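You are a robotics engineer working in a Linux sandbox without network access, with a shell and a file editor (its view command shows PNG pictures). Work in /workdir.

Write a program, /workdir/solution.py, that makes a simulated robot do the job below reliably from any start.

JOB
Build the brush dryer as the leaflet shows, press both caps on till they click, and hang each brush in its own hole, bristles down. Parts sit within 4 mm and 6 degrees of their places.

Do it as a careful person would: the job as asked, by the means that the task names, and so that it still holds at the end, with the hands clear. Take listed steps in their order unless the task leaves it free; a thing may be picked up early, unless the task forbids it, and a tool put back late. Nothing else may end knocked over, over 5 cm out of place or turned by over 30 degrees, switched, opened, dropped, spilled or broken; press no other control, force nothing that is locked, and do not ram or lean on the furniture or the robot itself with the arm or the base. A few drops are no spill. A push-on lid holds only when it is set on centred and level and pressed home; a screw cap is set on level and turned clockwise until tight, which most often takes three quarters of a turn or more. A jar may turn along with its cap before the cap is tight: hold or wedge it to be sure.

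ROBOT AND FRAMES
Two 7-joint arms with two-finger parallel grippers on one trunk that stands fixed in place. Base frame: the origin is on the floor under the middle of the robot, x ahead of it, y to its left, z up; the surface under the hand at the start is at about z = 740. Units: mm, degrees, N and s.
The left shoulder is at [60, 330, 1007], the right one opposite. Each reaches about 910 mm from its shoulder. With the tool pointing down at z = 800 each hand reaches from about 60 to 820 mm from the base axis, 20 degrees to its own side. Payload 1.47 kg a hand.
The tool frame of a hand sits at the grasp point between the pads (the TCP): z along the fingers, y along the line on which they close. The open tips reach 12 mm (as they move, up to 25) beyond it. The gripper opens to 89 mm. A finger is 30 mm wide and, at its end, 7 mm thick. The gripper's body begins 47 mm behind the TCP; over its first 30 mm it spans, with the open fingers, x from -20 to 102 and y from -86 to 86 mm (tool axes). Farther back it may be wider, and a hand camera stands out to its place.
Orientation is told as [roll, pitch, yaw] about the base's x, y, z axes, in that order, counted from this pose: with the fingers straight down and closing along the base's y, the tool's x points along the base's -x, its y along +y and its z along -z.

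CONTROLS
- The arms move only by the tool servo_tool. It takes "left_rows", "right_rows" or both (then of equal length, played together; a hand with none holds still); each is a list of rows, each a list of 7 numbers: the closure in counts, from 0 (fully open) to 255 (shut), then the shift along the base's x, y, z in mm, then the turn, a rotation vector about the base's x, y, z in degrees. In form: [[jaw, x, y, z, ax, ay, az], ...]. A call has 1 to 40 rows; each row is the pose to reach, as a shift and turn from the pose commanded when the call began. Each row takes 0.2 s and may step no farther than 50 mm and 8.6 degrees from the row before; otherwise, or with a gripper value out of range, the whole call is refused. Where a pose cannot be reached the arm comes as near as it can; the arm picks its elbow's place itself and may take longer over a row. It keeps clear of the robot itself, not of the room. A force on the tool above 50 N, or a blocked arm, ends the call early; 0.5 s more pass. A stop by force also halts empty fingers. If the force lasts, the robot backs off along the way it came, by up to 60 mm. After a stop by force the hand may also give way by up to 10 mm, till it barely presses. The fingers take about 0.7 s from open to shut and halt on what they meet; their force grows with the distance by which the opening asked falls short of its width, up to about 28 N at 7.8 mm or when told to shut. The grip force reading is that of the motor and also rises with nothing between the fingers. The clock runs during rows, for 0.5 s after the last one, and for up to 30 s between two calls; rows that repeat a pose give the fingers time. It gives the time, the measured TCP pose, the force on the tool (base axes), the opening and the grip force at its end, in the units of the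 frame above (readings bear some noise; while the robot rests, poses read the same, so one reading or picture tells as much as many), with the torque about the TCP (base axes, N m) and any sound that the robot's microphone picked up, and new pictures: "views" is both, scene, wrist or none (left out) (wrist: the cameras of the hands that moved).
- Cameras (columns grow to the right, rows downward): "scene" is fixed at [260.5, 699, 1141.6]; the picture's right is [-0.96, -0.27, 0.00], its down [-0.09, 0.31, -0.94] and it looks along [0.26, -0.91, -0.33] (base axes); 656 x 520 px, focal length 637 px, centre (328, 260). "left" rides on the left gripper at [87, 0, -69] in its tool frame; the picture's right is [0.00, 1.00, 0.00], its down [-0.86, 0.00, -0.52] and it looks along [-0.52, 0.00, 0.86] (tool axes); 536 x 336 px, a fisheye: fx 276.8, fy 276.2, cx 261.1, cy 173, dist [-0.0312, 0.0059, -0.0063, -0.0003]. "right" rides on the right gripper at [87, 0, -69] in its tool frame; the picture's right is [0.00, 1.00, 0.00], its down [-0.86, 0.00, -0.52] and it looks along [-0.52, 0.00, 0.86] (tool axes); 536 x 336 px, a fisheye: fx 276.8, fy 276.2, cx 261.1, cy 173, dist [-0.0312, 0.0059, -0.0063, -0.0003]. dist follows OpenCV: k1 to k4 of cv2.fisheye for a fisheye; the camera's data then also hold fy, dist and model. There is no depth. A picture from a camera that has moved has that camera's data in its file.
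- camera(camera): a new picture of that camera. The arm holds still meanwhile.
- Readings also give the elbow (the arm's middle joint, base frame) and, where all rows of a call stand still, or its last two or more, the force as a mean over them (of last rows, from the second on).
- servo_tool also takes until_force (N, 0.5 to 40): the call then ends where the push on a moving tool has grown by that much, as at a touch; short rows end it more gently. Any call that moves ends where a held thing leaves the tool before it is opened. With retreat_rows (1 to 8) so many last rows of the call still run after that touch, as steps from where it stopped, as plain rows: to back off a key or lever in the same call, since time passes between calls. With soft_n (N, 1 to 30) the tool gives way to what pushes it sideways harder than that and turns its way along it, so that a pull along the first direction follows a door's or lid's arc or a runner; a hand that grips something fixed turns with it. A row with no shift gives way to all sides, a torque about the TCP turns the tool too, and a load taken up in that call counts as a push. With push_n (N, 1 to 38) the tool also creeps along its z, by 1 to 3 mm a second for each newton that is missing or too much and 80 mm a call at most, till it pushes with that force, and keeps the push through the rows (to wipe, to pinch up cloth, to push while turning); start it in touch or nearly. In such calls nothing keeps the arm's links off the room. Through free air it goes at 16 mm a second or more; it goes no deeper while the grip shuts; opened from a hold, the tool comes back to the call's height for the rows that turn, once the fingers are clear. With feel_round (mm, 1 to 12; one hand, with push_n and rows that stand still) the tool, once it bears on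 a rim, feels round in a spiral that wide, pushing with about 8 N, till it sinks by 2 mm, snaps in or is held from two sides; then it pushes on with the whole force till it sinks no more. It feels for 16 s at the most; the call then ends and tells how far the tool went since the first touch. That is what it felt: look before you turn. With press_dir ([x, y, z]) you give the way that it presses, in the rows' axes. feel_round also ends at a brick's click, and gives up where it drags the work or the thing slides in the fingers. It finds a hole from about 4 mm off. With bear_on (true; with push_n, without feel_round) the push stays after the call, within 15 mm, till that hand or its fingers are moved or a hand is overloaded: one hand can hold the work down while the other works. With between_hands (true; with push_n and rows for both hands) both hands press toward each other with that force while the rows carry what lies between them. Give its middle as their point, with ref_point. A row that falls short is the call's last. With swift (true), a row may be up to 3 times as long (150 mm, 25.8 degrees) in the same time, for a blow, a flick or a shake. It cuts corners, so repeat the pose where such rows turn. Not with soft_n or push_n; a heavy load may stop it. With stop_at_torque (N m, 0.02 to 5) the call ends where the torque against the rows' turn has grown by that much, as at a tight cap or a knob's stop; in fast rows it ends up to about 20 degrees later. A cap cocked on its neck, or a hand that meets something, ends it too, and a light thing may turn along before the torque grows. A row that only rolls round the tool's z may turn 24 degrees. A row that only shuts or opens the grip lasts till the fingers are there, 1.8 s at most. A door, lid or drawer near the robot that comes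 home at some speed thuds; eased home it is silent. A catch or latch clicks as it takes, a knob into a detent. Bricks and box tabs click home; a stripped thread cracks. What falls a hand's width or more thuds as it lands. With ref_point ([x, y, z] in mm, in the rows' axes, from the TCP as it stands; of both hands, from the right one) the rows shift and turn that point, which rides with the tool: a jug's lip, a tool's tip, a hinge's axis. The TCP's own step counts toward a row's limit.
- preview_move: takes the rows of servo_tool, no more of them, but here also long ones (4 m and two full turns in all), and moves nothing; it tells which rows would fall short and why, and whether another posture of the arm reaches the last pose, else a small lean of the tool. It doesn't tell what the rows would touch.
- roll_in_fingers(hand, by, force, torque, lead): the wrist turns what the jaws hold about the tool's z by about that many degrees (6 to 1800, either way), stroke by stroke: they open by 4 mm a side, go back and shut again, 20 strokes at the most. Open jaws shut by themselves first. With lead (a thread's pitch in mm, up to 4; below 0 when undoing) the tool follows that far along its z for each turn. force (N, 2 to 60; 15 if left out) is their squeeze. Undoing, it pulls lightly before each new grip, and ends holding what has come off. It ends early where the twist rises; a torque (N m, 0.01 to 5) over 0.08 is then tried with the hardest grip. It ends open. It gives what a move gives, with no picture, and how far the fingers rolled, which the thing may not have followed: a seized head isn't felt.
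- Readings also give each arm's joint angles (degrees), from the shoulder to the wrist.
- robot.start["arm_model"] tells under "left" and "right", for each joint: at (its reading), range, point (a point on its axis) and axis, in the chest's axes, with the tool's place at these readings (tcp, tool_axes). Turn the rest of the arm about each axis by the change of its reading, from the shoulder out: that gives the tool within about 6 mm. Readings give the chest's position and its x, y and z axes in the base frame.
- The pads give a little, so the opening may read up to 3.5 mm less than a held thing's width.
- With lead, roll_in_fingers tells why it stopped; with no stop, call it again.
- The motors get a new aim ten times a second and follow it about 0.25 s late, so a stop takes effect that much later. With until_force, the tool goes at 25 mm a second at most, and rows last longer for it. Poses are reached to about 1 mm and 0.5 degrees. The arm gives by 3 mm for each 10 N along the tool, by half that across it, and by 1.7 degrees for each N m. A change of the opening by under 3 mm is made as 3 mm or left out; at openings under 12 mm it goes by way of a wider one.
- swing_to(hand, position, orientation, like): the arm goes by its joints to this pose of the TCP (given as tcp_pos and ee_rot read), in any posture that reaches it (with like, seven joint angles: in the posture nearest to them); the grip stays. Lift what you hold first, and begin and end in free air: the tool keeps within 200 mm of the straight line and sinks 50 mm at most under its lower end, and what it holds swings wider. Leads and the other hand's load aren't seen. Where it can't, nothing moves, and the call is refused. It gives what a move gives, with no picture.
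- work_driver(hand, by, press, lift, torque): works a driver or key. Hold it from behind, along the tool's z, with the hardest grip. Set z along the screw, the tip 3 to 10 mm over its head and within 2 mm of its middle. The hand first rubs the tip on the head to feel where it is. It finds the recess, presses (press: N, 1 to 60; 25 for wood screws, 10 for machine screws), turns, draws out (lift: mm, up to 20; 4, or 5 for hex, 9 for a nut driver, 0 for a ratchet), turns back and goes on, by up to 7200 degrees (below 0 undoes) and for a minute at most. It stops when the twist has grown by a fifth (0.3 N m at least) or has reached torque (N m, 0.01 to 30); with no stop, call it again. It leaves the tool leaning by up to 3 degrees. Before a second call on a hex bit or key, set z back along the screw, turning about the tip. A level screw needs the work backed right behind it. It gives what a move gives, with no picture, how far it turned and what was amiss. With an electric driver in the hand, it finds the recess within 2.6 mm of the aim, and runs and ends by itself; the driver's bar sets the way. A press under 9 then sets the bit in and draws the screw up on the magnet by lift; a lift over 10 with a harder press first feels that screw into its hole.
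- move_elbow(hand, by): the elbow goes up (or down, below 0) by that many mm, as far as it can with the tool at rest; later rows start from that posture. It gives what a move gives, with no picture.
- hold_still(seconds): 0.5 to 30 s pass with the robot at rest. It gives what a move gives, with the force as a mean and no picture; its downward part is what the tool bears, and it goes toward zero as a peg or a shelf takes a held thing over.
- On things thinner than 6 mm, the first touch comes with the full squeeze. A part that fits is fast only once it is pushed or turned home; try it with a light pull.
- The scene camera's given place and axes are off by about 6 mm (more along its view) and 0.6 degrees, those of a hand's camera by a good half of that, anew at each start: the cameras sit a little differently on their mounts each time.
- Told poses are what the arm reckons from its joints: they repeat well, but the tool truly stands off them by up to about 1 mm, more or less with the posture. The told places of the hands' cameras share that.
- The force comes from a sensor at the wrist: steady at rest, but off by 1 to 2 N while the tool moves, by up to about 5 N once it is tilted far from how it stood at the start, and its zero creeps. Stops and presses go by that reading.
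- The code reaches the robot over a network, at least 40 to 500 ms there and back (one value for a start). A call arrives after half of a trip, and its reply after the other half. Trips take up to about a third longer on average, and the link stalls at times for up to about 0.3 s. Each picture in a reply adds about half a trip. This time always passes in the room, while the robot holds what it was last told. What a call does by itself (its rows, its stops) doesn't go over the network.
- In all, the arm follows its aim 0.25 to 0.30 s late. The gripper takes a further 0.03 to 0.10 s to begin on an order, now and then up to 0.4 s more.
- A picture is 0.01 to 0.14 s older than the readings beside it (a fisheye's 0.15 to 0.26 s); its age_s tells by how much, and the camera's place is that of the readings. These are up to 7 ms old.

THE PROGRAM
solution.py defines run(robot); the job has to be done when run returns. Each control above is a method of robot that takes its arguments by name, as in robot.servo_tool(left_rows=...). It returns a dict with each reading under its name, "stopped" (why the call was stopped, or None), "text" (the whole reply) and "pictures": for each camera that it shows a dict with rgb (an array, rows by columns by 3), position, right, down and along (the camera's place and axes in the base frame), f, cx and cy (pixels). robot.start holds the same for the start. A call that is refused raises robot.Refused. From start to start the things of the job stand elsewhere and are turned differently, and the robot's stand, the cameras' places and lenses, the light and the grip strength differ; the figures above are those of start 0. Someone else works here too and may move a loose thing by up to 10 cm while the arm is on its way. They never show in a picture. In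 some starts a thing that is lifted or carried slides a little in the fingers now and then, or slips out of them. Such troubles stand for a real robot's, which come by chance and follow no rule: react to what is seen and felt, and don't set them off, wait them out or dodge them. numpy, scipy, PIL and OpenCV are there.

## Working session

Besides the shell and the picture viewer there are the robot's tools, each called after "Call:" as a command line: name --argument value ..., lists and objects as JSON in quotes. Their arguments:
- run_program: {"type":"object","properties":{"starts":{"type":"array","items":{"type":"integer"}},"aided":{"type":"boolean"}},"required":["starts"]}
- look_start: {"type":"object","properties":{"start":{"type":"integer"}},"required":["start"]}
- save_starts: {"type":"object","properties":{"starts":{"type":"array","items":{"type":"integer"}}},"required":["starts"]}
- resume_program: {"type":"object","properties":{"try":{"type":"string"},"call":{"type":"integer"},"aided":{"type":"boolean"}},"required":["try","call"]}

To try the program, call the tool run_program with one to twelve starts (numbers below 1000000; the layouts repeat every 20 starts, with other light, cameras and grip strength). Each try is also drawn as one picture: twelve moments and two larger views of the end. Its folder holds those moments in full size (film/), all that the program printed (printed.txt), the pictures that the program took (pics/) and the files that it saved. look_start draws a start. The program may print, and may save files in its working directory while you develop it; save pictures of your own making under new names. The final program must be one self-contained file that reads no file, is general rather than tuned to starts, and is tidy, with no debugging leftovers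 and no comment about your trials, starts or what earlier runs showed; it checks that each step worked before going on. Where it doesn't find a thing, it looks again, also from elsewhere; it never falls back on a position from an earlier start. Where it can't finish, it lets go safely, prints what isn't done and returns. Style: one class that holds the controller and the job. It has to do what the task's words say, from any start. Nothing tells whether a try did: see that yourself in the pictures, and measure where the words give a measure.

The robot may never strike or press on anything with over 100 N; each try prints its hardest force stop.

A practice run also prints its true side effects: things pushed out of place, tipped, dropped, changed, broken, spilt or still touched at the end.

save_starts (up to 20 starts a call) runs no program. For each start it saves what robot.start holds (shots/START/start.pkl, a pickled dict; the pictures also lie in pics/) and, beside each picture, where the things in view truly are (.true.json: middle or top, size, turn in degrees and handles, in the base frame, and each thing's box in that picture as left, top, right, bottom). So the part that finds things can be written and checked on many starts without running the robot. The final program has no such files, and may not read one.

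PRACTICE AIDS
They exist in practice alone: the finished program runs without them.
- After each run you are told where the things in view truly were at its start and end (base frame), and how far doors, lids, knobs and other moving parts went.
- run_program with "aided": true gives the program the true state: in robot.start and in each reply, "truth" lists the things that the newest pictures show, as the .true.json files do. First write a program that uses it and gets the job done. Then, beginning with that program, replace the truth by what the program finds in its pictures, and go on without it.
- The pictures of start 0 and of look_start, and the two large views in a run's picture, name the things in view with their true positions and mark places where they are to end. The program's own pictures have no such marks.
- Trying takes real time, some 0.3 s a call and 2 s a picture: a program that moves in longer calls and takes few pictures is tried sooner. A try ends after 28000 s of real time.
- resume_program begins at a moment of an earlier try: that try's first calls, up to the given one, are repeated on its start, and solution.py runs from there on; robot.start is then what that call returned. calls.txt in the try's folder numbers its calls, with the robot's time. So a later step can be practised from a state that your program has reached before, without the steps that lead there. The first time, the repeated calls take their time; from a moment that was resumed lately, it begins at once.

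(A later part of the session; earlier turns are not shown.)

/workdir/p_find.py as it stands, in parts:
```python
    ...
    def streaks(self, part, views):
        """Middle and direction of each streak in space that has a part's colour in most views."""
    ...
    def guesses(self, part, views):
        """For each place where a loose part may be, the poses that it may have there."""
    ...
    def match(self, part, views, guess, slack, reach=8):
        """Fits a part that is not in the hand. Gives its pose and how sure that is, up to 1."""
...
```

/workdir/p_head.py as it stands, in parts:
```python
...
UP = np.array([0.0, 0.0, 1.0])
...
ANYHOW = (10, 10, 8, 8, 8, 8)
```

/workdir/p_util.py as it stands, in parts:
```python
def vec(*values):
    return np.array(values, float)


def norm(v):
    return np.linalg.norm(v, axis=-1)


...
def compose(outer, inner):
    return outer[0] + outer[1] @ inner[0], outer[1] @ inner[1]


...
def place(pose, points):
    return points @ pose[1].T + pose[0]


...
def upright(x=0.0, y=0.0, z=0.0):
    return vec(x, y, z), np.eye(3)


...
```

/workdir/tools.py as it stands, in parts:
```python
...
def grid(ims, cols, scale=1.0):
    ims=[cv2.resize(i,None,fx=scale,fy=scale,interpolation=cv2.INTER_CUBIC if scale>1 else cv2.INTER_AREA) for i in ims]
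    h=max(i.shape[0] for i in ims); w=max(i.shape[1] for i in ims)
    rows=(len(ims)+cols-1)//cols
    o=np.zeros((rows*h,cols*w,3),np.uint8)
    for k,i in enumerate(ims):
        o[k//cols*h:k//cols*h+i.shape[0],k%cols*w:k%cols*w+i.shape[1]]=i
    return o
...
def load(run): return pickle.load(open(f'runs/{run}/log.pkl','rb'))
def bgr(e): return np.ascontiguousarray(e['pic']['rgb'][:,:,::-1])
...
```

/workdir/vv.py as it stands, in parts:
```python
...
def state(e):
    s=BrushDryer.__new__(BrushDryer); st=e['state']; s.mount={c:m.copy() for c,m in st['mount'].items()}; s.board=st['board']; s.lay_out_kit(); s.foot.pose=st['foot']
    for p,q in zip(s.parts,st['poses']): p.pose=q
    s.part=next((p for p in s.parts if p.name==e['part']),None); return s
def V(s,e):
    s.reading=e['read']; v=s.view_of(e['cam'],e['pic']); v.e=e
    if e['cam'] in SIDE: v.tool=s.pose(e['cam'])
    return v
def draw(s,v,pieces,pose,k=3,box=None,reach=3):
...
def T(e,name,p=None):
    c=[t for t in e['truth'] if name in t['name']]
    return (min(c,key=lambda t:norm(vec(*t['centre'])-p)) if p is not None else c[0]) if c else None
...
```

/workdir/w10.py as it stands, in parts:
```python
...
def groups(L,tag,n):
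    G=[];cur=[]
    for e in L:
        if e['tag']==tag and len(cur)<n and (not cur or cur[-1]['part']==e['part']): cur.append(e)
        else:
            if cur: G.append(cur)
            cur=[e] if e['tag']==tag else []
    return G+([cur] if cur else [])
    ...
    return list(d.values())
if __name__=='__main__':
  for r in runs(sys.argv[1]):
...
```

```bash
cd /workdir
for s in 61 65; do echo "#### $s"; grep -v "^\[.*board True" runs/030_start$s/full.txt | awk '/===== pink/{f=1} f' | grep -v "grip \|base " | cut -c1-230 | head -$([ $s = 61 ] && echo 14 || echo 75); done
```

```text
#### 61
[241 308.4] ===== pink brush
[241 308.4] plan pink brush ('right', array([-12.9,   1.1,  43.3]), array([ 1. , -0.1, -0. ]), array([-0. , -0.1, -1. ]), array([ 1. , -0.1, -0. ]))
[250 319.8] match pink brush 0.92 moved [ 0.  -0.9 -0. ] err [-0.2 -0.6 -0.3] tilt 90 in seat 
[264 344.2] lower -0.9 F [0.7, -0.3, 0.2] off goal [ 0.4  0.8 -0. ]
[271 350.9] match pink brush 0.88 moved [ 1.  -0.2 -0.4] err [ 1.4 -0.2 -0.8] tilt 0 in seat [ 1.4  0.1 -1.3]
[271 350.9] ===== black brush
[271 350.9] plan black brush ('left', array([-16. ,   0. ,  43.4]), array([ 1., -0., -0.]), array([-0., -0., -1.]), array([ 1. ,  0.2, -0. ]))
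[284 370.7] match black brush 0.7 moved [-0.1 -0.7 -0.1] err [-0.7 -0.5 -0.3] tilt 90 in seat 
[295 388.2] TROUBLE RuntimeError: DROP from [ 56.  52. 189.]
[297 391.5] ===== black brush
[356 468.8] examine black brush True [0.45, 0.49, 0.47, 0.43, 0.39, 0.41] (array([-49.1, 194.9,  15.7]), array([ 1. , -0.1,  0. ]), '[ -87.2  140.4 -104.5] tilt 0')
[356 468.8]   lies [(array([ 55.,  53., 121.]), -120.0, 0)] found
[356 468.8] plan black brush None
[356 468.8] LAY DOWN black brush
#### 65
[319 506.5] ===== pink brush
[319 506.5] plan pink brush ('right', array([-12.9,   1.1,  43.3]), array([ 1. , -0.1, -0. ]), array([-0. , -0.1, -1. ]), array([ 1. , -0.1, -0. ]))
[328 520.0] match pink brush 0.9 moved [ 1.  -0.6 -0.1] err [ 1.  -0.8  0. ] tilt 90 in seat 
[338 540.6]      >> heard: thud
[338 540.6] TROUBLE RuntimeError: DROP from [-13.  93. 197.]
[339 542.3] ===== pink brush
[399 642.3] examine pink brush True [0.47, 0.88, 0.38, 0.68, 0.48, 0.61] (array([ 61.5, 146.8,  16.1]), array([ 1. ,  0.2, -0.1]), '[-0.7 -1.2  0.2] tilt 94')
[399 642.3]   lies [(array([ 76., 151.,  15.]), 100.0, 94)] found
[399 642.3] plan pink brush ('left', array([-19.8,   5.3,  43.5]), array([ 1. , -0.3, -0. ]), array([-0. , -0.3, -1. ]), array([ 1. ,  0.1, -0. ]))
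[409 658.6] match pink brush 0.9 moved [ 0.3 -0.4 -0. ] err [-0.4 -1.6  0.2] tilt 94 in seat 
[414 669.6]      >> left hand out of reach, approached as far as the arm can: row 5 (row 5: the arm is stretched; short by 20.0 mm and 0.0 degrees)
[414 669.6] TROUBLE RuntimeError: the left hand did not arrive (out of reach)
[417 677.2] lower -0.1 F [0.4, -0.5, 0.2] off goal [ 0.2  0.4 -0. ]
[419 681.1] ===== pink brush
[429 697.9] examine pink brush True [0.81, 0.58, 0.57] (array([ 62. , 147.2,  16.8]), array([ 1. ,  0.2, -0.1]), '[-0.2 -0.9  0.8] tilt 94')
[429 697.9] plan pink brush ('left', array([-20.2,   3.6,  43.5]), array([ 1. , -0.2, -0. ]), array([-0. , -0.2, -1. ]), array([ 1. ,  0.1, -0. ]))
[438 713.1] match pink brush 0.88 moved [ 0.1 -0.4 -0.1] err [-0.1 -1.3  0.7] tilt 94 in seat 
[443 724.4]      >> left hand out of reach, approached as far as the arm can: row 4 (row 4: the arm is stretched; short by 29.0 mm and 0.0 degrees)
[443 724.4] TROUBLE RuntimeError: the left hand did not arrive (out of reach)
[446 731.9] lower 0.2 F [-0.3, 0.0, 0.9] off goal [ 0.4  0.5 -0. ]
[448 735.9] ===== pink brush
[458 752.7] examine pink brush True [0.81, 0.55, 0.57] (array([ 61.8, 147.3,  16.8]), array([ 1. ,  0.2, -0.1]), '[-0.3 -0.9  0.8] tilt 94')
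[458 752.7] plan pink brush ('left', array([-19.8,   5.3,  43.5]), array([ 1. , -0.3, -0. ]), array([-0. , -0.3, -1. ]), array([ 1. ,  0.1, -0. ]))
[467 768.1] match pink brush 0.89 moved [ 0.5 -0.4 -0.1] err [ 0.2 -1.3  0.7] tilt 94 in seat 
[472 779.0]      >> left hand out of reach, approached as far as the arm can: row 5 (row 5: the arm is stretched; short by 21.0 mm and 0.0 degrees)
[472 779.0] TROUBLE RuntimeError: the left hand did not arrive (out of reach)
[475 786.6] lower 0.0 F [-0.9, 0.4, 1.1] off goal [ 0.8 -0.1 -0. ]
[477 790.5] ===== pink brush
[488 808.7] examine pink brush True [0.83, 0.56, 0.61] (array([ 62.5, 147.1,  16.7]), array([ 1. ,  0.2, -0.1]), '[-0.7 -1.1  0.8] tilt 94')
[488 808.7] plan pink brush ('left', array([-20.2,   3.6,  43.5]), array([ 1. , -0.2, -0. ]), array([-0. , -0.2, -1. ]), array([ 1. ,  0.1, -0. ]))
[497 824.9] match pink brush 0.93 moved [ 0.6 -0.1 -0.1] err [-0.1 -1.2  0.7] tilt 94 in seat 
[502 836.7]      >> left hand out of reach, approached as far as the arm can: row 4 (row 4: the arm is stretched; short by 16.0 mm and 0.0 degrees)
[502 836.7] TROUBLE RuntimeError: the left hand did not arrive (out of reach)
[505 844.3] lower -0.1 F [-0.5, 0.2, 1.3] off goal [ 0.6 -0.  -0. ]
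[507 848.2] ===== pink brush
[518 866.2] examine pink brush True [0.82, 0.56, 0.55] (array([ 63.1, 147.4,  17.3]), array([ 1. ,  0.2, -0.1]), '[-0.  -0.8  1.3] tilt 94')
[518 866.2] plan pink brush ('left', array([-20.2,   3.6,  43.5]), array([ 1. , -0.2, -0. ]), array([-0. , -0.2, -1. ]), array([ 1. ,  0.1, -0. ]))
[527 882.0] match pink brush 0.87 moved [-0.3  0.1 -0.1] err [-0.3 -0.7  1.3] tilt 94 in seat 
[532 893.5]      >> left hand out of reach, approached as far as the arm can: row 4 (row 4: the arm is stretched; short by 10.0 mm and 0.0 degrees)
[532 893.5] TROUBLE RuntimeError: the left hand did not arrive (out of reach)
[535 900.9] lower -0.1 F [0.4, -0.3, 1.0] off goal [ 0.   0.2 -0. ]
[537 904.9] ===== black brush
[537 904.9] plan black brush ('left', array([-13. ,   0. ,  43.3]), array([ 1., -0., -0.]), array([-0.,  0., -1.]), array([ 1. ,  0.1, -0. ]))
[547 917.8] match black brush 0.77 moved [-0.6 -1.5 -0. ] err [-0.4 -1.6 -0. ] tilt 90 in seat 
[557 938.1] TROUBLE RuntimeError: DROP from [ 55.  52. 189.]
[558 939.9] ===== black brush
[617 1038.1] examine black brush True [0.36, 0.33, 0.36, 0.4, 0.41, 0.44] (array([ 38. , 136.2,  -9.1]), array([-0.8,  0.2,  0.6]), '[ -29.9   85.8 -119.5] tilt 0')
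[617 1038.1]   lies [(array([ 55.,  53., 121.]), -99.0, 0)] found
[617 1038.1] plan black brush None
[617 1038.1] LAY DOWN black brush
[617 1038.1] plan black brush ('left', array([-5.3, 14.6, 87.4]), array([ 0.3, -0.8, -0.5]), array([ 0.3,  0.7, -0.6]), array([ 0.5, -0. , -0.9]))
[622 1050.6] match black brush 0.35 moved [ 1.9 -3.  -0. ] err [ -27.9   83.2 -119.5] tilt 0 in seat 
[625 1057.7] TROUBLE RuntimeError: the fingers missed it
[627 1061.7] ===== black brush
[641 1084.6] examine black brush True [0.41, 0.38, 0.31] (array([ 36.8, 133.7,  -3.9]), array([-0.8,  0.2,  0.5]), '[ -31.8   84.3 -115.7] tilt 0')
[641 1084.6] plan black brush None
[641 1084.6] LAY DOWN black brush
[641 1084.6] plan black brush ('left', array([-6.6, 14.1, 87.4]), array([ 0.4, -0.8, -0.5]), array([ 0.3,  0.6, -0.7]), array([ 0.5, -0. , -0.9]))
[642 1091.9] TROUBLE RuntimeError: the left hand did not arrive (out of reach)
[643 1094.2] ===== black brush
[655 1115.2] examine black brush True [0.4, 0.44, 0.38] (array([ 56.2, 129.8, -20.7]), array([-0.8,  0.2,  0.5]), '[ -13.    78.3 -132.9] tilt 0')
[655 1115.2] plan black brush None
[655 1115.2] LAY DOWN black brush
[655 1115.2] plan black brush ('right', array([-13.8,  13.8,  89.7]), array([ 0.6, -0.6, -0.5]), array([ 0.2,  0.5, -0.8]), array([ 0.5,  0.4, -0.8]))
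[663 1135.4] match black brush 0.42 moved [-2.5  1.2  0. ] err [ -15.5   79.3 -132.9] tilt 0 in seat 
[666 1142.4] TROUBLE RuntimeError: the fingers missed it
[668 1146.6] ===== black brush
[684 1175.0] examine black brush True [0.41, 0.4, 0.43] (array([ 41. , 132.8,  -5. ]), array([-0.9,  0.2,  0.4]), '[ -29.4   83.  -120. ] tilt 0')
[684 1175.0] plan black brush None
[684 1175.0] LAY DOWN black brush
[684 1175.0] plan black brush ('right', array([-9.7, 16.9, 89.7]), array([ 0.4, -0.8, -0.5]), array([ 0.4,  0.6, -0.7]), array([ 0.5, -0. , -0.9]))
[694 1198.8] match black brush 0.32 moved [ 0.5 -1.1 -0. ] err [ -29.    81.5 -120.1] tilt 0 in seat 
[697 1206.2] TROUBLE RuntimeError: the fingers missed it
[699 1209.9] ===== black brush
[714 1236.9] examine black brush True [0.39, 0.37, 0.38] (array([ 42.5, 130.8,   0.3]), array([-0.9,  0.2,  0.3]), '[ -28.4   81.2 -116.4] tilt 0')
```

View /workdir/runs/030_start65/film.png

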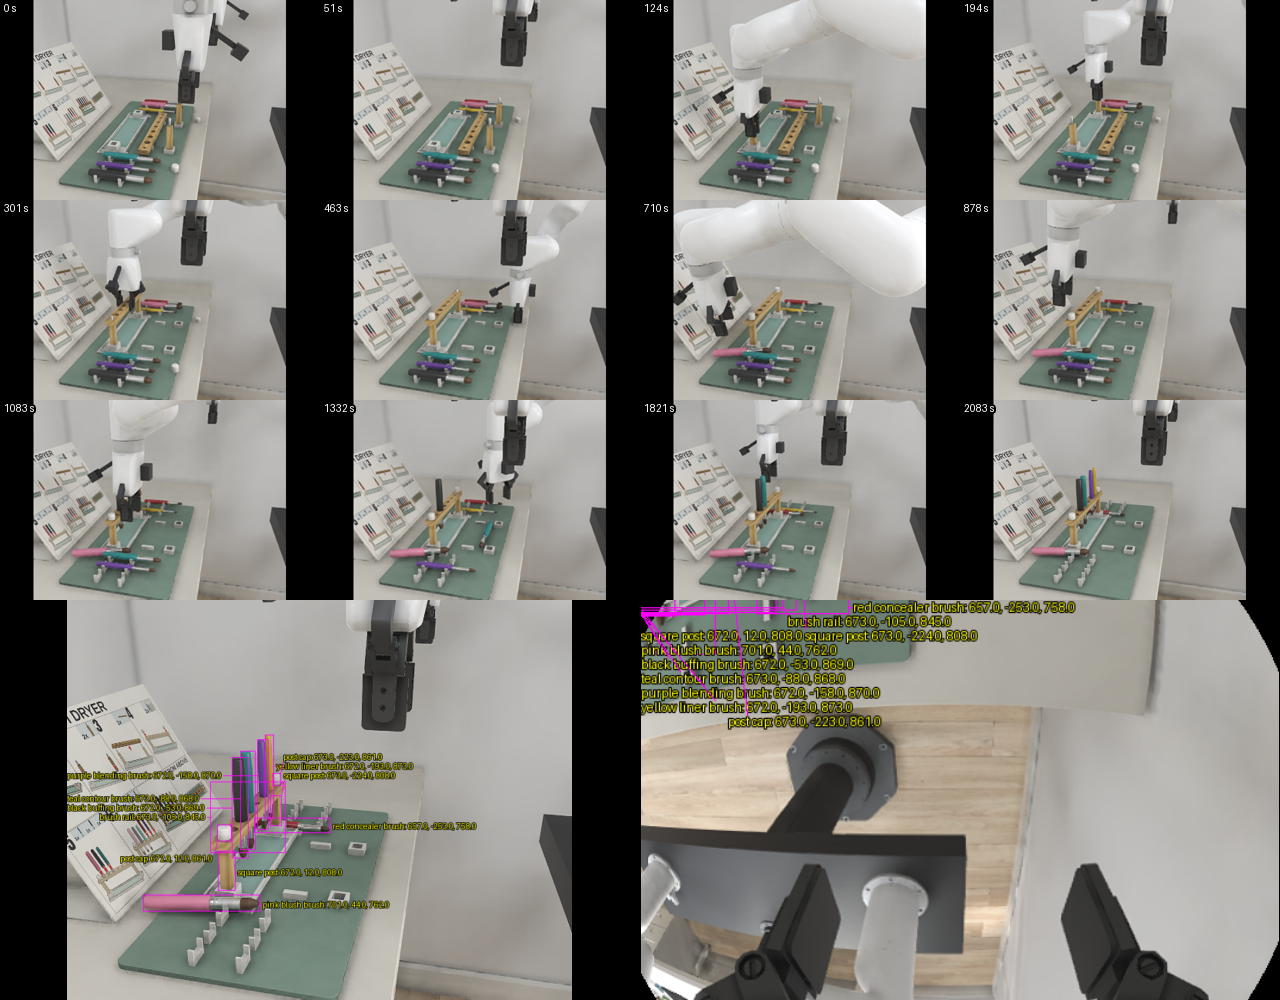

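```bash
cd /workdir && grep -h "examine .*brush" runs/030_*/full.txt | python3 -c "
import sys,re,numpy as np
R={}
for l in sys.stdin:
    m=re.search(r'examine (\w+) brush (\w+) (\[.*?\]) (.*)',l); sc=max(eval(m[3])); e=re.search(r\"'\[(.*?)\] tilt\",m[4])
    err=round(float(np.linalg.norm(np.array(e[1].split(),float))),0) if e else -1
    R.setdefault((m[1],'ok' if 0<=err<3 else 'none' if err<0 else 'BAD'),[]).append((sc,err) if err>=3 else sc)
for k in sorted(R): print(k,sorted(set(R[k])))
"; grep -h "examine .*\(post\|rail\)" runs/029_*/full.txt | cut -c1-200 | awk '{print}' | sed 's/(array.*), / /' | head -40 | cut -c1-110; grep -c "left the tool" runs/030_*/full.txt | tr '\n' ' '
```

```text
('black', 'BAD') [(0.39, 29.0), (0.39, 145.0), (0.41, 34.0), (0.41, 40.0), (0.41, 147.0), (0.43, 149.0), (0.44, 29.0), (0.44, 150.0), (0.44, 155.0), (0.44, 193.0), (0.45, 31.0), (0.46, 193.0), (0.46, 203.0), (0.49, 196.0), (0.63, 3.0), (0.69, 3.0)]
('black', 'ok') [0.63, 0.74, 0.78]
('pink', 'ok') [0.81, 0.82, 0.83, 0.85, 0.86, 0.87, 0.88, 0.89, 0.94]
('purple', 'ok') [0.79, 0.8, 0.81, 0.82, 0.83, 0.84, 0.85, 0.86, 0.87, 0.88, 0.9, 0.91, 0.92, 0.95, 0.96]
('red', 'BAD') [(0.52, 61.0), (0.53, 61.0), (0.54, 61.0), (0.55, 61.0)]
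('red', 'none') [0.21, 0.24]
('red', 'ok') [0.65, 0.7, 0.71, 0.72, 0.8, 0.81, 0.82, 0.83, 0.84, 0.85, 0.86, 0.87]
('teal', 'none') [0.26]
('teal', 'ok') [0.68, 0.69, 0.7, 0.75, 0.79, 0.8, 0.81, 0.82, 0.83, 0.84, 0.85, 0.89]
('yellow', 'ok') [0.89, 0.91, 0.93, 0.94, 0.95, 0.96, 0.97]
[173 248.2] examine rail True [0.71, 0.95]  '[ 0.1 -0.1  0.1] tilt 0')
[151 214.5] examine right post True [0.58, 0.78]  '[-0.3  0.  -0.2] tilt 0')
[122 164.6] examine left post True [0.65, 0.87]  '[ 0.5 -0.1 -0.7] tilt 0')
[199 266.6] examine right post True [0.83, 0.57]  '[ 0.3 -0.5 -0.3] tilt 0')
[119 158.2] examine left post True [0.81, 0.68]  '[-0.3 -0.2 -0.3] tilt 0')
[183 242.7] examine right post True [0.39]  '[ 1.3  0.  21.9] tilt 0')
[288 351.1] examine right post False [0.22] False
[340 419.9] examine right post True [0.83, 0.59]  '[ 0.4  0.7 -1.1] tilt 4')
[382 471.3] examine right post True [0.63]  '[ 1.7 -0.  -7.3] tilt 9')
[529 660.9] examine rail True [1.0]  '[-0.3  0.3 -0.3] tilt 0')
[602 757.5] examine rail True [0.75, 0.99]  '[-0.1  0.2 -0.1] tilt 0')
[673 848.3] examine rail True [1.0]  '[-0.5 -0.8  0.3] tilt 0')
[758 959.5] examine rail True [0.93]  '[-0.   0.2 -0.5] tilt 8')
[112 144.9] examine right post True [0.82]  '[ 0.3  0.7 -0.5] tilt 0')
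[207 263.8] examine rail True [0.75, 0.99]  '[0.4 0.2 0.1] tilt 0')
[154 193.1] examine right post True [0.75, 0.7]  '[-0.1 -0.7 -0.1] tilt 0')
[121 172.2] examine left post True [0.57, 0.49]  '[ -0.8   0.6 -25.2] tilt 0')
[134 191.3] examine left post True [0.56]  '[ -0.5   1.1 -24.8] tilt 0')
[147 210.0] examine left post True [0.58]  '[ -0.7   0.6 -25. ] tilt 0')
[160 228.9] examine left post True [0.56]  '[ -0.6   1.  -25. ] tilt 0')
[182 232.6] examine rail True [0.66, 0.89]  '[ 0.1 -0.3  0.6] tilt 0')
[118 200.0] examine left post True [0.77, 0.74]  '[ 0.3 -0.4 -1.2] tilt 10')
[83 107.7] examine left post True [0.4]  '[ 0.7 -0.2 22.6] tilt 0')
[187 210.9] examine left post False [0.2] False
[239 277.6] examine left post True [0.82, 0.47]  '[ 0.1 -1.  -0.9] tilt 4')
[281 326.2] examine left post True [0.67]  '[-0.3 -1.4 -4.4] tilt 4')
[357 423.4] examine right post True [0.9, 0.84]  '[-0.3  0.5 -0.8] tilt 114')
[372 442.8] examine right post True [0.9]  '[-0.4  0.3 -0.7] tilt 114')
[387 462.4] examine right post True [0.91]  '[-0.4  0.3 -1. ] tilt 114')
[402 482.0] examine right post True [0.9]  '[-0.3  0.2 -1.1] tilt 114')
[125 190.6] examine left post True [0.62, 0.87]  '[ 0.5 -0.2 -0.5] tilt 0')
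[80 128.4] examine left post False [0.19] False
[134 211.2] examine left post True [0.68, 0.57]  '[-0.2 -0.3 -0.8] tilt 80')
[205 327.2] examine right post True [0.41]  '[ 0.3  0.3 23.3] tilt 0')
[305 481.6] examine rail True [0.89, 0.64]  '[ 0.  -0.1 -0.1] tilt 0')
runs/030_start60/full.txt:0 runs/030_start61/full.txt:0 runs/030_start62/full.txt:0 runs/030_start63/full.txt:0 runs/030_start64/full.txt:0 runs/030_start65/full.txt:0 runs/030_start66/full.txt:0 runs/030_start67/full.txt:0 runs/030_start68/full.txt:0 runs/030_start69/full.txt:0 runs/030_start72/full.txt:0 runs/030_start74/full.txt:0 
```

```bash
cd /workdir && for s in 60 63 72; do echo "#### $s"; grep -B7 -m2 "met something" runs/030_start$s/full.txt | cut -c1-220; done; echo; grep -A8 -m2 "match rail .* in seat \[" runs/030_start67/full.txt | tail -12| cut -c1-200; echo; grep -B3 -A3 "50 N\|force" runs/030_start72/full.txt | cut -c1-260 | head -20; grep -B4 -A3 -m1 "no camera" runs/030_start65/full.txt | cut -c1-260
```

```text
#### 60
[410 586.7] LAY DOWN black brush
[410 586.7] plan black brush None
[410 586.7] TROUBLE RuntimeError: no hand can take it as it lies
[412 596.5] ===== teal brush
[412 596.5] plan teal brush ('left', array([-15. ,   5.5,  43.4]), array([ 0.9, -0.3, -0. ]), array([-0. , -0.3, -0.9]), array([ 1. ,  0.1, -0. ]))
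[416 600.8] base teal brush left 0.74 moved [-0.3  0.1 -0. ] err [-0.8 -0.7  0.7] tilt 0 rel [54.   0.4 90.7] [ 0.4  0.1 -0.2]
[421 607.0] match teal brush 0.86 moved [-0.  -1.1 -0. ] err [ 0.3 -1.  -0. ] tilt 90 in seat 
[423 611.4] TROUBLE RuntimeError: the fingers met something
[425 614.6] ===== teal brush
[440 635.4] examine teal brush True [0.8, 0.64, 0.63] (array([-31.8, 166.2,  18.6]), array([1., 0., 0.]), '[ 0.3 -0.7 -0.2] tilt 90')
[440 635.4] plan teal brush ('left', array([-15. ,   5.5,  43.4]), array([ 0.9, -0.3, -0. ]), array([-0. , -0.3, -0.9]), array([ 1. ,  0.1, -0. ]))
[444 640.3] base teal brush left 0.75 moved [ 0.3 -0.7  0. ] err [-0.5 -0.4  0.7] tilt 0 rel [54.3 -0.4 90.8] [ 0.4  0.1 -0.1]
[449 646.4] match teal brush 0.86 moved [ 0.4 -0.4  0. ] err [ 0.7 -1.  -0.2] tilt 90 in seat 
[451 650.6] TROUBLE RuntimeError: the fingers met something
#### 63
[438 602.5] ===== purple brush
[481 654.3] board True 0.89 [568.4  -4.7 748. ] [0. 0. 0.] {'left': array([-0.4,  2.3,  3.9, -0.3, -0.2, -0.1]), 'right': array([-0.4,  2. ,  2.8, -0.4,  0. , -0.2]), 'scene': array([0., 0., 0., 0., 0., 0.])}
[493 673.7] examine purple brush True [0.58, 0.48, 0.58, 0.9, 0.77, 0.73] (array([-76.8, -53.2,   6.8]), array([-1. ,  0.1, -0. ]), '[-0.3 -0.  -0.4] tilt 90')
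[493 673.7]   lies [(array([-94., -51.,   7.]), -96.0, 90)] found
[493 673.7] plan purple brush ('right', array([-20.5,   0. ,  43.5]), array([ 1., -0., -0.]), array([ 0., -0., -1.]), array([ 1. , -0.1, -0. ]))
[497 680.5] base purple brush right 0.5 moved [ 0.7  0.8 -0. ] err [0.  0.  0.7] tilt 0 rel [54.7  0.8 90.8] [ 0.2 -0.3 -0. ]
[501 687.7] match purple brush 0.99 moved [-0.2  0.4 -0.1] err [-0.5  0.4 -0.4] tilt 90 in seat 
[503 692.5] TROUBLE RuntimeError: the fingers met something
[505 695.5] ===== purple brush
[518 713.5] examine purple brush True [0.96, 0.96, 0.86] (array([-76.2, -53.3,   6.8]), array([-1. ,  0.1, -0. ]), '[ 0.3 -0.1 -0.4] tilt 90')
[518 713.5] plan purple brush ('right', array([-20.4,   1.8,  43.5]), array([ 1. , -0.1, -0. ]), array([ 0.,  0., -1.]), array([ 1., -0., -0.]))
[522 719.4] base purple brush right 0.44 moved [-0.1  0.2  0. ] err [-0.1  0.3  0.8] tilt 0 rel [54.6  1.  90.8] [ 0.2 -0.3  0. ]
[526 726.0] match purple brush 0.99 moved [-0.4  1.  -0.1] err [-0.1  0.8 -0.4] tilt 90 in seat 
[528 730.2] TROUBLE RuntimeError: the fingers met something
#### 72
[757 1075.8] grip purple brush 0.96 slid [-0.7  0.   0.8] turn [-0.  -0.7 -0.1] err [ 1.5 -0.2  0.6] tilt 0
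[759 1082.7] lower -0.3 F [-0.8, 2.8, -4.3] off goal [-0.1 -0.3 -0. ]
[766 1089.5] match purple brush 0.92 moved [ 2.4  0.2 -0.8] err [ 1.6  0.1 -0.7] tilt 0 in seat [ 0.2 -0.2 -1. ]
[766 1089.5] ===== yellow brush
[766 1089.5] plan yellow brush ('right', array([-15. ,  -5.5,  43.4]), array([ 0.9,  0.3, -0. ]), array([-0. ,  0.3, -0.9]), array([ 1.,  0., -0.]))
[774 1100.2] base yellow brush right 0.45 moved [-0.5  0.1  0. ] err [-0.1 -0.1  0.6] tilt 0 rel [55.6 -0.7 90.6] [ 0.2 -0.3 -0.2]
[779 1105.4] match yellow brush 0.88 moved [ 0.8 -0.6 -0. ] err [ 0.5  0.  -0.1] tilt 90 in seat 
[781 1109.4] TROUBLE RuntimeError: the fingers met something
--
[815 1154.3] ===== yellow brush
[858 1207.2] board True 0.93 [518.3 -54.3 748. ] [ 0.  0. -0.] {'left': array([ 1.6, -1. ,  1.8,  0. , -0. ,  0.2]), 'right': array([ 2.9,  1.6,  2.3,  0.1, -0.1, -0.1]), 'scene': array([0., 0., 0., 0., 0., 0.])}
[873 1229.3] examine yellow brush True [0.93, 0.82, 0.69, 0.69, 0.61, 0.64] (array([ -35.3, -166.6,   16.2]), array([ 1.,  0., -0.]), '[0.5 0.4 0. ] tilt 90')
[873 1229.3]   lies [(array([ -14., -167.,   16.]), -87.0, 90)] found
[873 1229.3] plan yellow brush ('right', array([-15. ,  -5.5,  43.4]), array([ 0.9,  0.3, -0. ]), array([-0. ,  0.3, -0.9]), array([ 1., -0., -0.]))
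[876 1233.5] base yellow brush right 0.43 moved [-0. -0.  0.] err [-0.2  0.2  0.6] tilt 0 rel [55.5 -0.4 90.6] [ 0.2 -0.3 -0.1]
[881 1238.4] match yellow brush 0.91 moved [-0.2  0.2 -0. ] err [ 0.3  0.7 -0. ] tilt 90 in seat 
[883 1242.6] TROUBLE RuntimeError: the fingers met something

[161 203.8] lower 0.5 F [0.2, -0.4, 2.1] off goal [ 0.6 -0.5 -0. ]
[168 210.7] match left cap 0.94 moved [-0.8  0.7 -0.4] err [-0.9 -0.8 -0.4] tilt 0 in seat [0.1 0.2 0. ]
--
[786 1058.3] match rail 0.42 moved [ 1.2 -0.4  0.1] err [ 0.2 -0.7  0.7] tilt 0 in seat [-0.2 -0.3  0.6]
[786 1058.3] match left cap 0.14 moved [ 3.  -0.6  0.3] err [ 2.  -1.8 -0.1] tilt 0 in seat [ 2.  -1.  -0.6]
[786 1058.3] match right cap 0.97 moved [ 1.  -0.1 -0.6] err [ 0.8 -0.4 -0.5] tilt 0 in seat [ 1.4  0.3 -1.3]
[786 1058.3] match pink brush 0.5 moved [-0.4  1.6 -0.2] err [ 0.4  1.1 -1.6] tilt 0 in seat [-0.4  2.3 -2.2]
[786 1058.3] match black brush 0.48 moved [1.2 0.6 0.2] err [ 0.9  0.  -1.1] tilt 0 in seat [ 1.2  1.2 -1.7]
[786 1058.3] match teal brush 0.53 moved [-0.3  0.3  0.4] err [ 0.4 -0.1 -1. ] tilt 0 in seat [ 0.   1.  -1.6]
[786 1058.3] match red brush 0.84 moved [-1.   0.7 -0.6] err [ 1.1  1.  -0.7] tilt 0 in seat [-0.2  1.2 -1.9]
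[786 1058.3] match yellow brush 0.93 moved [-0.3  0.5 -0.4] err [ 1.3 -0.2  0.4] tilt 0 in seat [ 0.8  0.1 -0.9]
[786 1058.3] ===== left cap

[946 1329.9] base yellow brush left 0.54 moved [-0.6 -0.4 -0. ] err [-0.9 -0.3  0.6] tilt 0 rel [54.8 -1.  90.6] [ 0.2 -0.3 -0.4]
[949 1332.7] match yellow brush 0.95 moved [-0.8 -0.7 -0. ] err [-0.4 -0.  -0.7] tilt 90 in seat 
[951 1337.3] TROUBLE RuntimeError: the fingers met something
[952 1338.3]      >> stops so far: 1, the hardest at 50 N | stopped in row 2 (left hand): the force on the tool passed its limit at 50 N (the readings are from after the stop); the commanded pose is now the measured one
[952 1338.3] ===== yellow brush
[953 1340.1]      >> stops so far: 1, the hardest at 50 N
[954 1342.0]      >> stops so far: 1, the hardest at 50 N
[955 1343.4]      >> stops so far: 1, the hardest at 50 N
[956 1345.4]      >> stops so far: 1, the hardest at 50 N
[957 1346.5]      >> stops so far: 1, the hardest at 50 N
[958 1348.8]      >> stops so far: 1, the hardest at 50 N
[959 1350.3]      >> stops so far: 1, the hardest at 50 N
[960 1351.4]      >> stops so far: 1, the hardest at 50 N
[962 1352.7]      >> stops so far: 1, the hardest at 50 N
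[963 1355.3]      >> stops so far: 1, the hardest at 50 N
[964 1357.9]      >> stops so far: 1, the hardest at 50 N
[965 1359.0]      >> stops so far: 1, the hardest at 50 N
[966 1360.0]      >> stops so far: 1, the hardest at 50 N
[968 1361.1]      >> stops so far: 1, the hardest at 50 N
[969 1362.9]      >> stops so far: 1, the hardest at 50 N
[772 1358.9] match teal brush 0.85 moved [-1.4 -0.4 -0. ] err [-1.  -0.9 -0.1] tilt 90 in seat 
[782 1380.6] TROUBLE RuntimeError: DROP from [ 55.  17. 191.]
[783 1382.4] ===== teal brush
[826 1448.9] board True 0.85 [ 618.2 -105.2  748. ] [0. 0. 0.] {'left': array([ 0.4, -0.9, -2.8, -0.2,  0. , -0.2]), 'right': array([ 0.3, -1.1, -2.3, -0.1,  0.2,  0.1]), 'scene': array([0., 0., 0., 0., 0., 0.])}
[829 1457.9] TROUBLE RuntimeError: no camera can get there
[830 1460.5] ===== teal brush
[830 1460.5] TROUBLE RuntimeError: no camera can get there
[831 1462.4] ===== teal brush
```

```bash
cd /workdir && ls runs/030_start63 | head; sed -n '500,506p' runs/030_start63/calls.txt | cut -c1-420; echo; sed -n '421,426p' runs/030_start60/calls.txt | cut -c1-420; grep -A12 -m3 "met something" runs/030_start63/full.txt | tail -14 | cut -c1-200
cat > w16.py <<'E'
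from vv import *
ims=[]
for r,n in (('030_start60',421),('030_start63',501),('030_start72',779),('030_start68',700),('030_start64',480),('030_start67',786)):
    L=load(r); e=[e for e in L if e['n']<=n][-1]; im=bgr(e).copy(); cv2.putText(im,f"{r[-2:]} {e['n']} {e['tag']} {e['part']} {e['cam']}",(4,16),0,.55,(0,0,255),1); ims.append(im)
cv2.imwrite('v/a.png',grid(ims,2,1.4))
E
python3 w16.py
```

```text
calls.txt
film
film.png
full.txt
log.pkl
pics
printed.txt
solution.py
500 687.7 s hold_still
501 688.0 s camera
502 689.2 s servo_tool
503 692.5 s servo_tool
504 693.9 s servo_tool
505 695.5 s servo_tool
506 698.1 s swing_to

421 607.2 s camera
422 608.5 s servo_tool
423 611.4 s servo_tool
424 612.9 s servo_tool
425 614.6 s servo_tool
426 616.8 s swing_to
[526 726.0] match purple brush 0.99 moved [-0.4  1.  -0.1] err [-0.1  0.8 -0.4] tilt 90 in seat 
[528 730.2] TROUBLE RuntimeError: the fingers met something
[530 733.2] ===== purple brush
[543 750.8] examine purple brush True [0.95, 0.94, 0.86] (array([-76.4, -53.2,   7. ]), array([-1. ,  0.1, -0. ]), '[ 0.1 -0.1 -0.2] tilt 90')
[543 750.8] plan purple brush ('left', array([-20.4,   1.8,  43.5]), array([ 1. , -0.1, -0. ]), array([ 0.,  0., -1.]), array([ 1. ,  0.1, -0. ]))
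[551 763.7] base purple brush left 0.44 moved [-0.9 -0.8  0. ] err [-1.  -0.5  0.8] tilt 0 rel [53.7  0.2 90.8] [ 0.2 -0.3 -0.1]
[556 771.2] match purple brush 1.0 moved [-0.1 -0.3 -0.1] err [ 0.1 -0.3 -0.3] tilt 90 in seat 
[567 789.5] grip purple brush 0.95 slid [-0.2  0.2  1. ] turn [0.  0.2 0.3] err [-0.3 -0.2 -0.1] tilt 1
[569 796.4] lower -0.7 F [-0.1, -1.4, -0.6] off goal [-0.1 -0.3 -0. ]
[576 803.3] match purple brush 0.9 moved [ 1.7 -0.   0. ] err [ 0.5 -0.7 -0.2] tilt 0 in seat [ 2.6  0.4 -0.7]
[576 803.3] ===== yellow brush
[576 803.3] plan yellow brush ('right', array([-15. ,  -5.5,  43.4]), array([ 0.9,  0.3, -0. ]), array([-0. ,  0.3, -0.9]), array([ 1. , -0.1, -0. ]))
[584 815.9] base yellow brush right 0.41 moved [0.8 0.9 0. ] err [-0.2  0.4  0.8] tilt 0 rel [54.5  1.1 90.8] [ 0.2 -0.3 -0.3]
[589 821.5] match yellow brush 0.89 moved [ 0.4 -0.4 -0. ] err [ 0.3 -0.1 -0. ] tilt 90 in seat 
```

View /workdir/v/a.png

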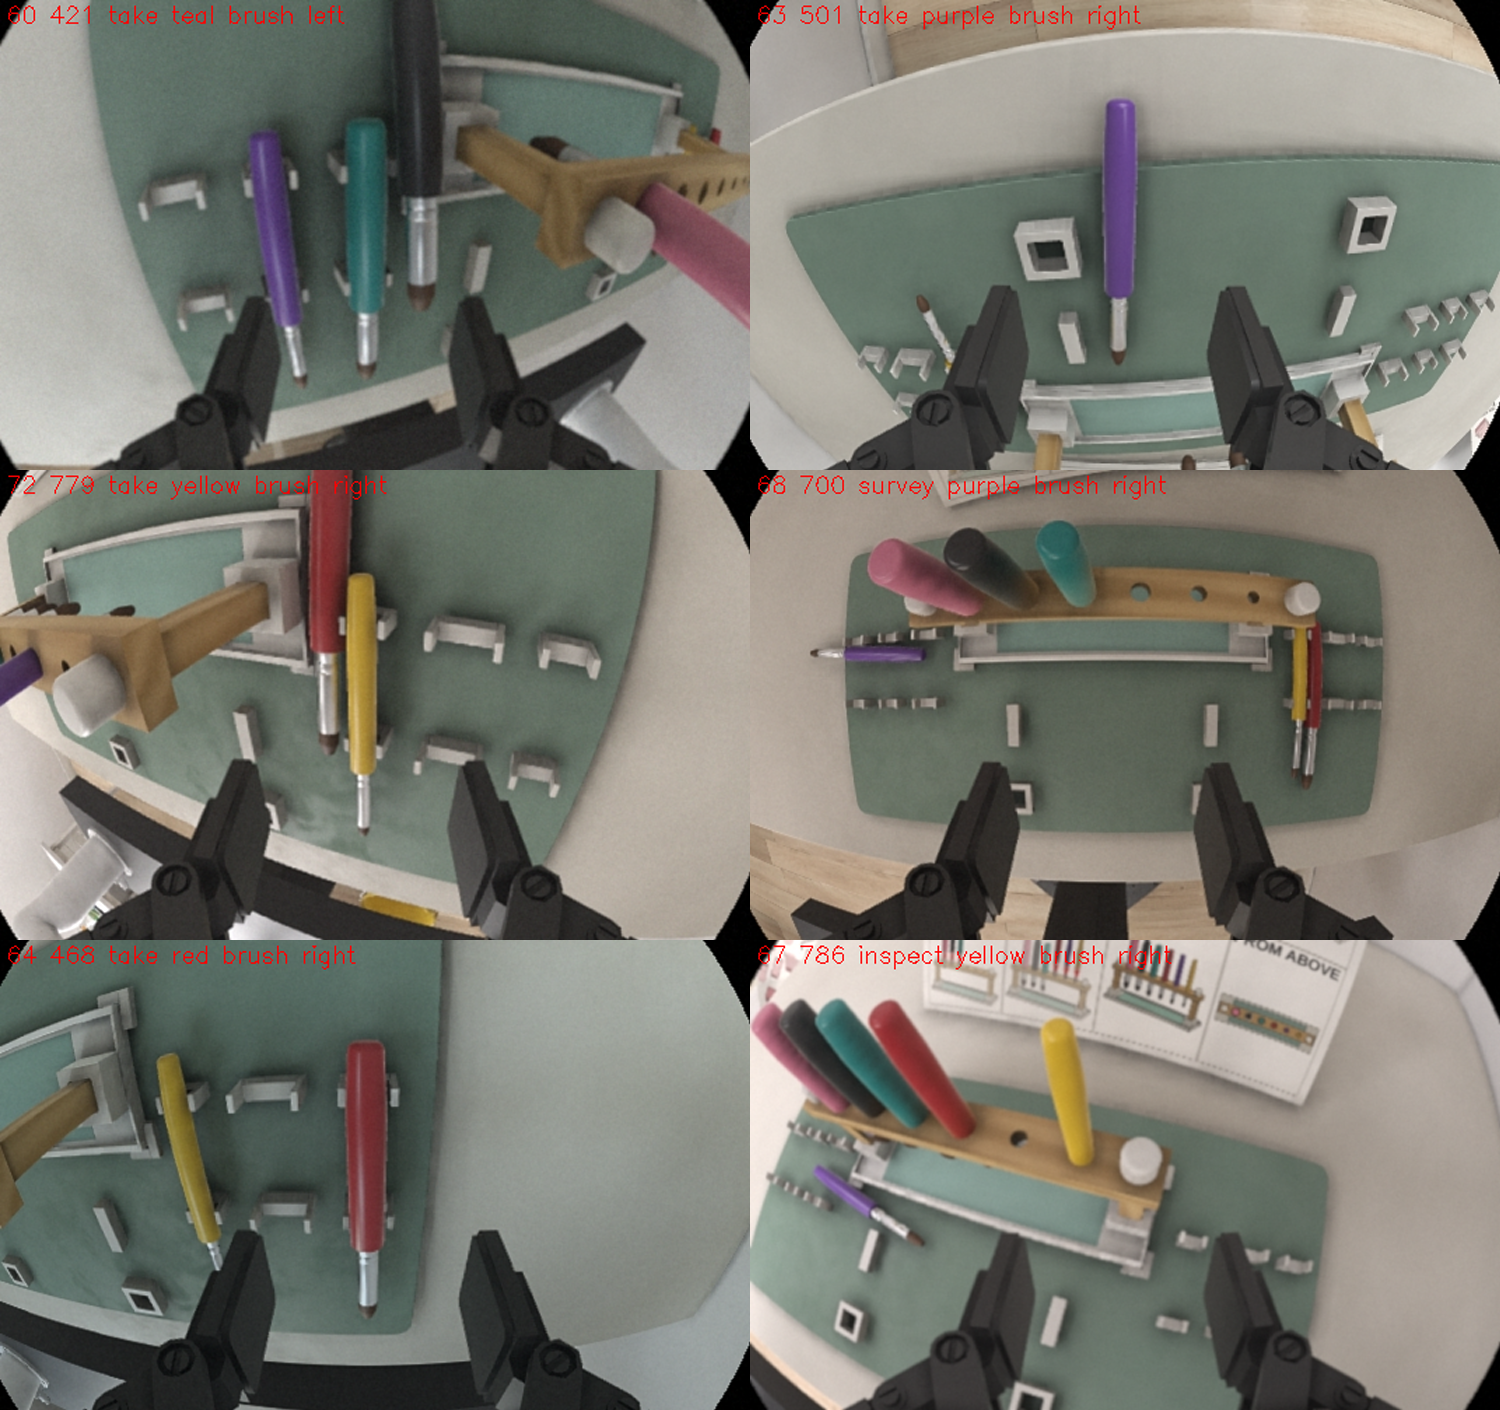

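```bash
cd /workdir && cat > w17.py <<'E'
from vv import *
src=open('w10.py').read().replace('from vv import *','').split("if __name__")[0]; exec(src)
ims=[]
for r,name in (('030_start60','black brush'),('030_start72','red brush'),('030_start61','black brush')):
    L=[e for e in load(r) if e['part']==name]; G=groups(L,'survey',10)[0]; X=[e for e in L if e['n']>G[-1]['n']][:3]
    s=state(G[-1]); p=s.part; views=[V(s,e) for e in G]; t=T(X[-1],name.split()[0]); print(r,vec(*t['centre'])-s.board[0],t['yaw'],t['tilt'])
    for m,w in s.streaks(p,views): print('  streak',m-s.board[0],w)
    g=next(s.guesses(p,views)); print('  guesses',[(place(q,UP*49)-s.board[0],q[1][:,2]) for q in g])
    xv=[V(s,e) for e in X]
    for q in g:
        for sh in (-40,-20,0,20,40):
            pose,sure=s.match(p,xv,compose(q,upright(z=sh)),ANYHOW,16); print('   ',sh,round(sure,2),place(pose,np.mean(p.block,1))-t['centre'],pose[1][:,2])
    if len(ims)<6: ims+=[draw(s,v,p.pieces,[e for e in L if e['n']>X[-1]['n']][0]['state']['poses'][s.parts.index(p)],1) for v in xv]
cv2.imwrite('v/a.png',grid(ims,3,1))
E
python3 w17.py
```

```text
030_start60 [ 49.3 142.7  24. ] 130.0 99
  streak [ 26.9 124.3  16.9] [ 0.2 -0.6  0.8]
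  streak [ 12.1 200.   16. ] [ 1. -0.  0.]
  streak [-111.9   86.7    6.7] [ 0.   0.7 -0.7]
  guesses [(array([ 24. , 121.9,  23. ]), array([ 0.1, -0.7,  0.7])), (array([ 23.6, 122.5,  18.6]), array([-0.2,  0.6, -0.8]))]
    -40 0.38 [-31.1  26.3 -55.7] [ 0.1 -0.7  0.7]
    -20 0.45 [-27.   22.4 -59.2] [ 0.1 -0.7  0.7]
    0 0.36 [-27.2   0.  -21.6] [ 0.  -0.7  0.7]
    20 0.32 [-26.4 -17.8  -1.3] [ 0.2 -0.7  0.6]
    40 0.33 [-26.  -18.6   2.2] [ 0.2 -0.7  0.7]
    -40 0.34 [-12.1 -59.   43.4] [-0.2  0.6 -0.8]
    -20 0.33 [-14.2 -48.9  31.6] [-0.2  0.6 -0.8]
    0 0.41 [-19.5 -36.1  12.6] [-0.2  0.5 -0.8]
    20 0.35 [-24.5 -22.8  -7.5] [-0.2  0.6 -0.8]
    40 0.37 [-25.7 -19.1  -7. ] [-0.   0.5 -0.8]
030_start72 [  47.6 -148.6   10. ] 93.0 92
  streak [ 116.6 -150.2    6.5] [ 1.  -0.1 -0.2]
  streak [  34.5 -145.6   14.2] [-0.1  0.7  0.8]
  guesses [(array([ 117.8, -150.9,    4.7]), array([ 1. , -0.1, -0.1])), (array([ 108.3, -149.6,    7.8]), array([-1. ,  0. ,  0.1]))]
    -40 0.75 [ 0.6  0.6 -0.5] [ 1. -0. -0.]
    -20 0.55 [30.7 -0.4 -1.8] [ 1. -0. -0.]
    0 0.52 [32.2 -0.5 -2. ] [ 1. -0. -0.]
    20 0.38 [54.6 -1.3 -2.7] [ 1.  -0.1 -0.2]
    40 0.27 [74.7 -3.1 -4.3] [ 0.9 -0.1 -0.3]
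    -40 0.2 [129.2  -1.6  -3. ] [-1. -0.  0.]
    -20 0.34 [96.8 -3.  -7.7] [-1.   0.   0.1]
    0 0.35 [93.8 -2.3 -6. ] [-1.   0.   0.1]
    20 0.55 [60.2 -1.  -2.7] [-1.   0.   0.1]
    40 0.54 [60.  -1.  -2.6] [-1.   0.   0.1]
030_start61 [ 55.4  52.7 121.3] -120.0 0
  streak [ 11.8 200.   16. ] [1. 0. 0.]
  streak [ -0.2 204.   12. ] [ 1.  0. -0.]
  streak [-26.2 200.   16. ] [1. 0. 0.]
  guesses [(array([ 14.9, 190.2,  19.9]), array([ 1. , -0.1,  0.1])), (array([ 15.4, 187.9,  20.7]), array([-1. , -0.1,  0.1]))]
    -40 0.44 [-107.1  142.  -103.1] [ 1.  -0.1  0. ]
    -20 0.45 [ -89.2  141.5 -106.7] [ 1.  -0.1  0.1]
    0 0.43 [ -74.6  140.1 -106.8] [ 1.  -0.1  0.1]
    20 0.5 [ -51.9  138.  -107.3] [ 1.  -0.1  0.2]
    40 0.37 [ -32.8  136.4 -104.5] [ 1.  -0.   0.1]
    -40 0.28 [  31.   138.8 -107.1] [-1.  -0.1  0.1]
    -20 0.37 [   4.5  137.3 -103.6] [-1. -0.  0.]
    0 0.46 [ -12.1  136.5 -104.2] [-1. -0.  0.]
    20 0.41 [ -31.3  137.  -105.4] [-1.  -0.   0.2]
    40 0.45 [ -43.7  136.3 -103.4] [-1.  -0.   0.2]
```

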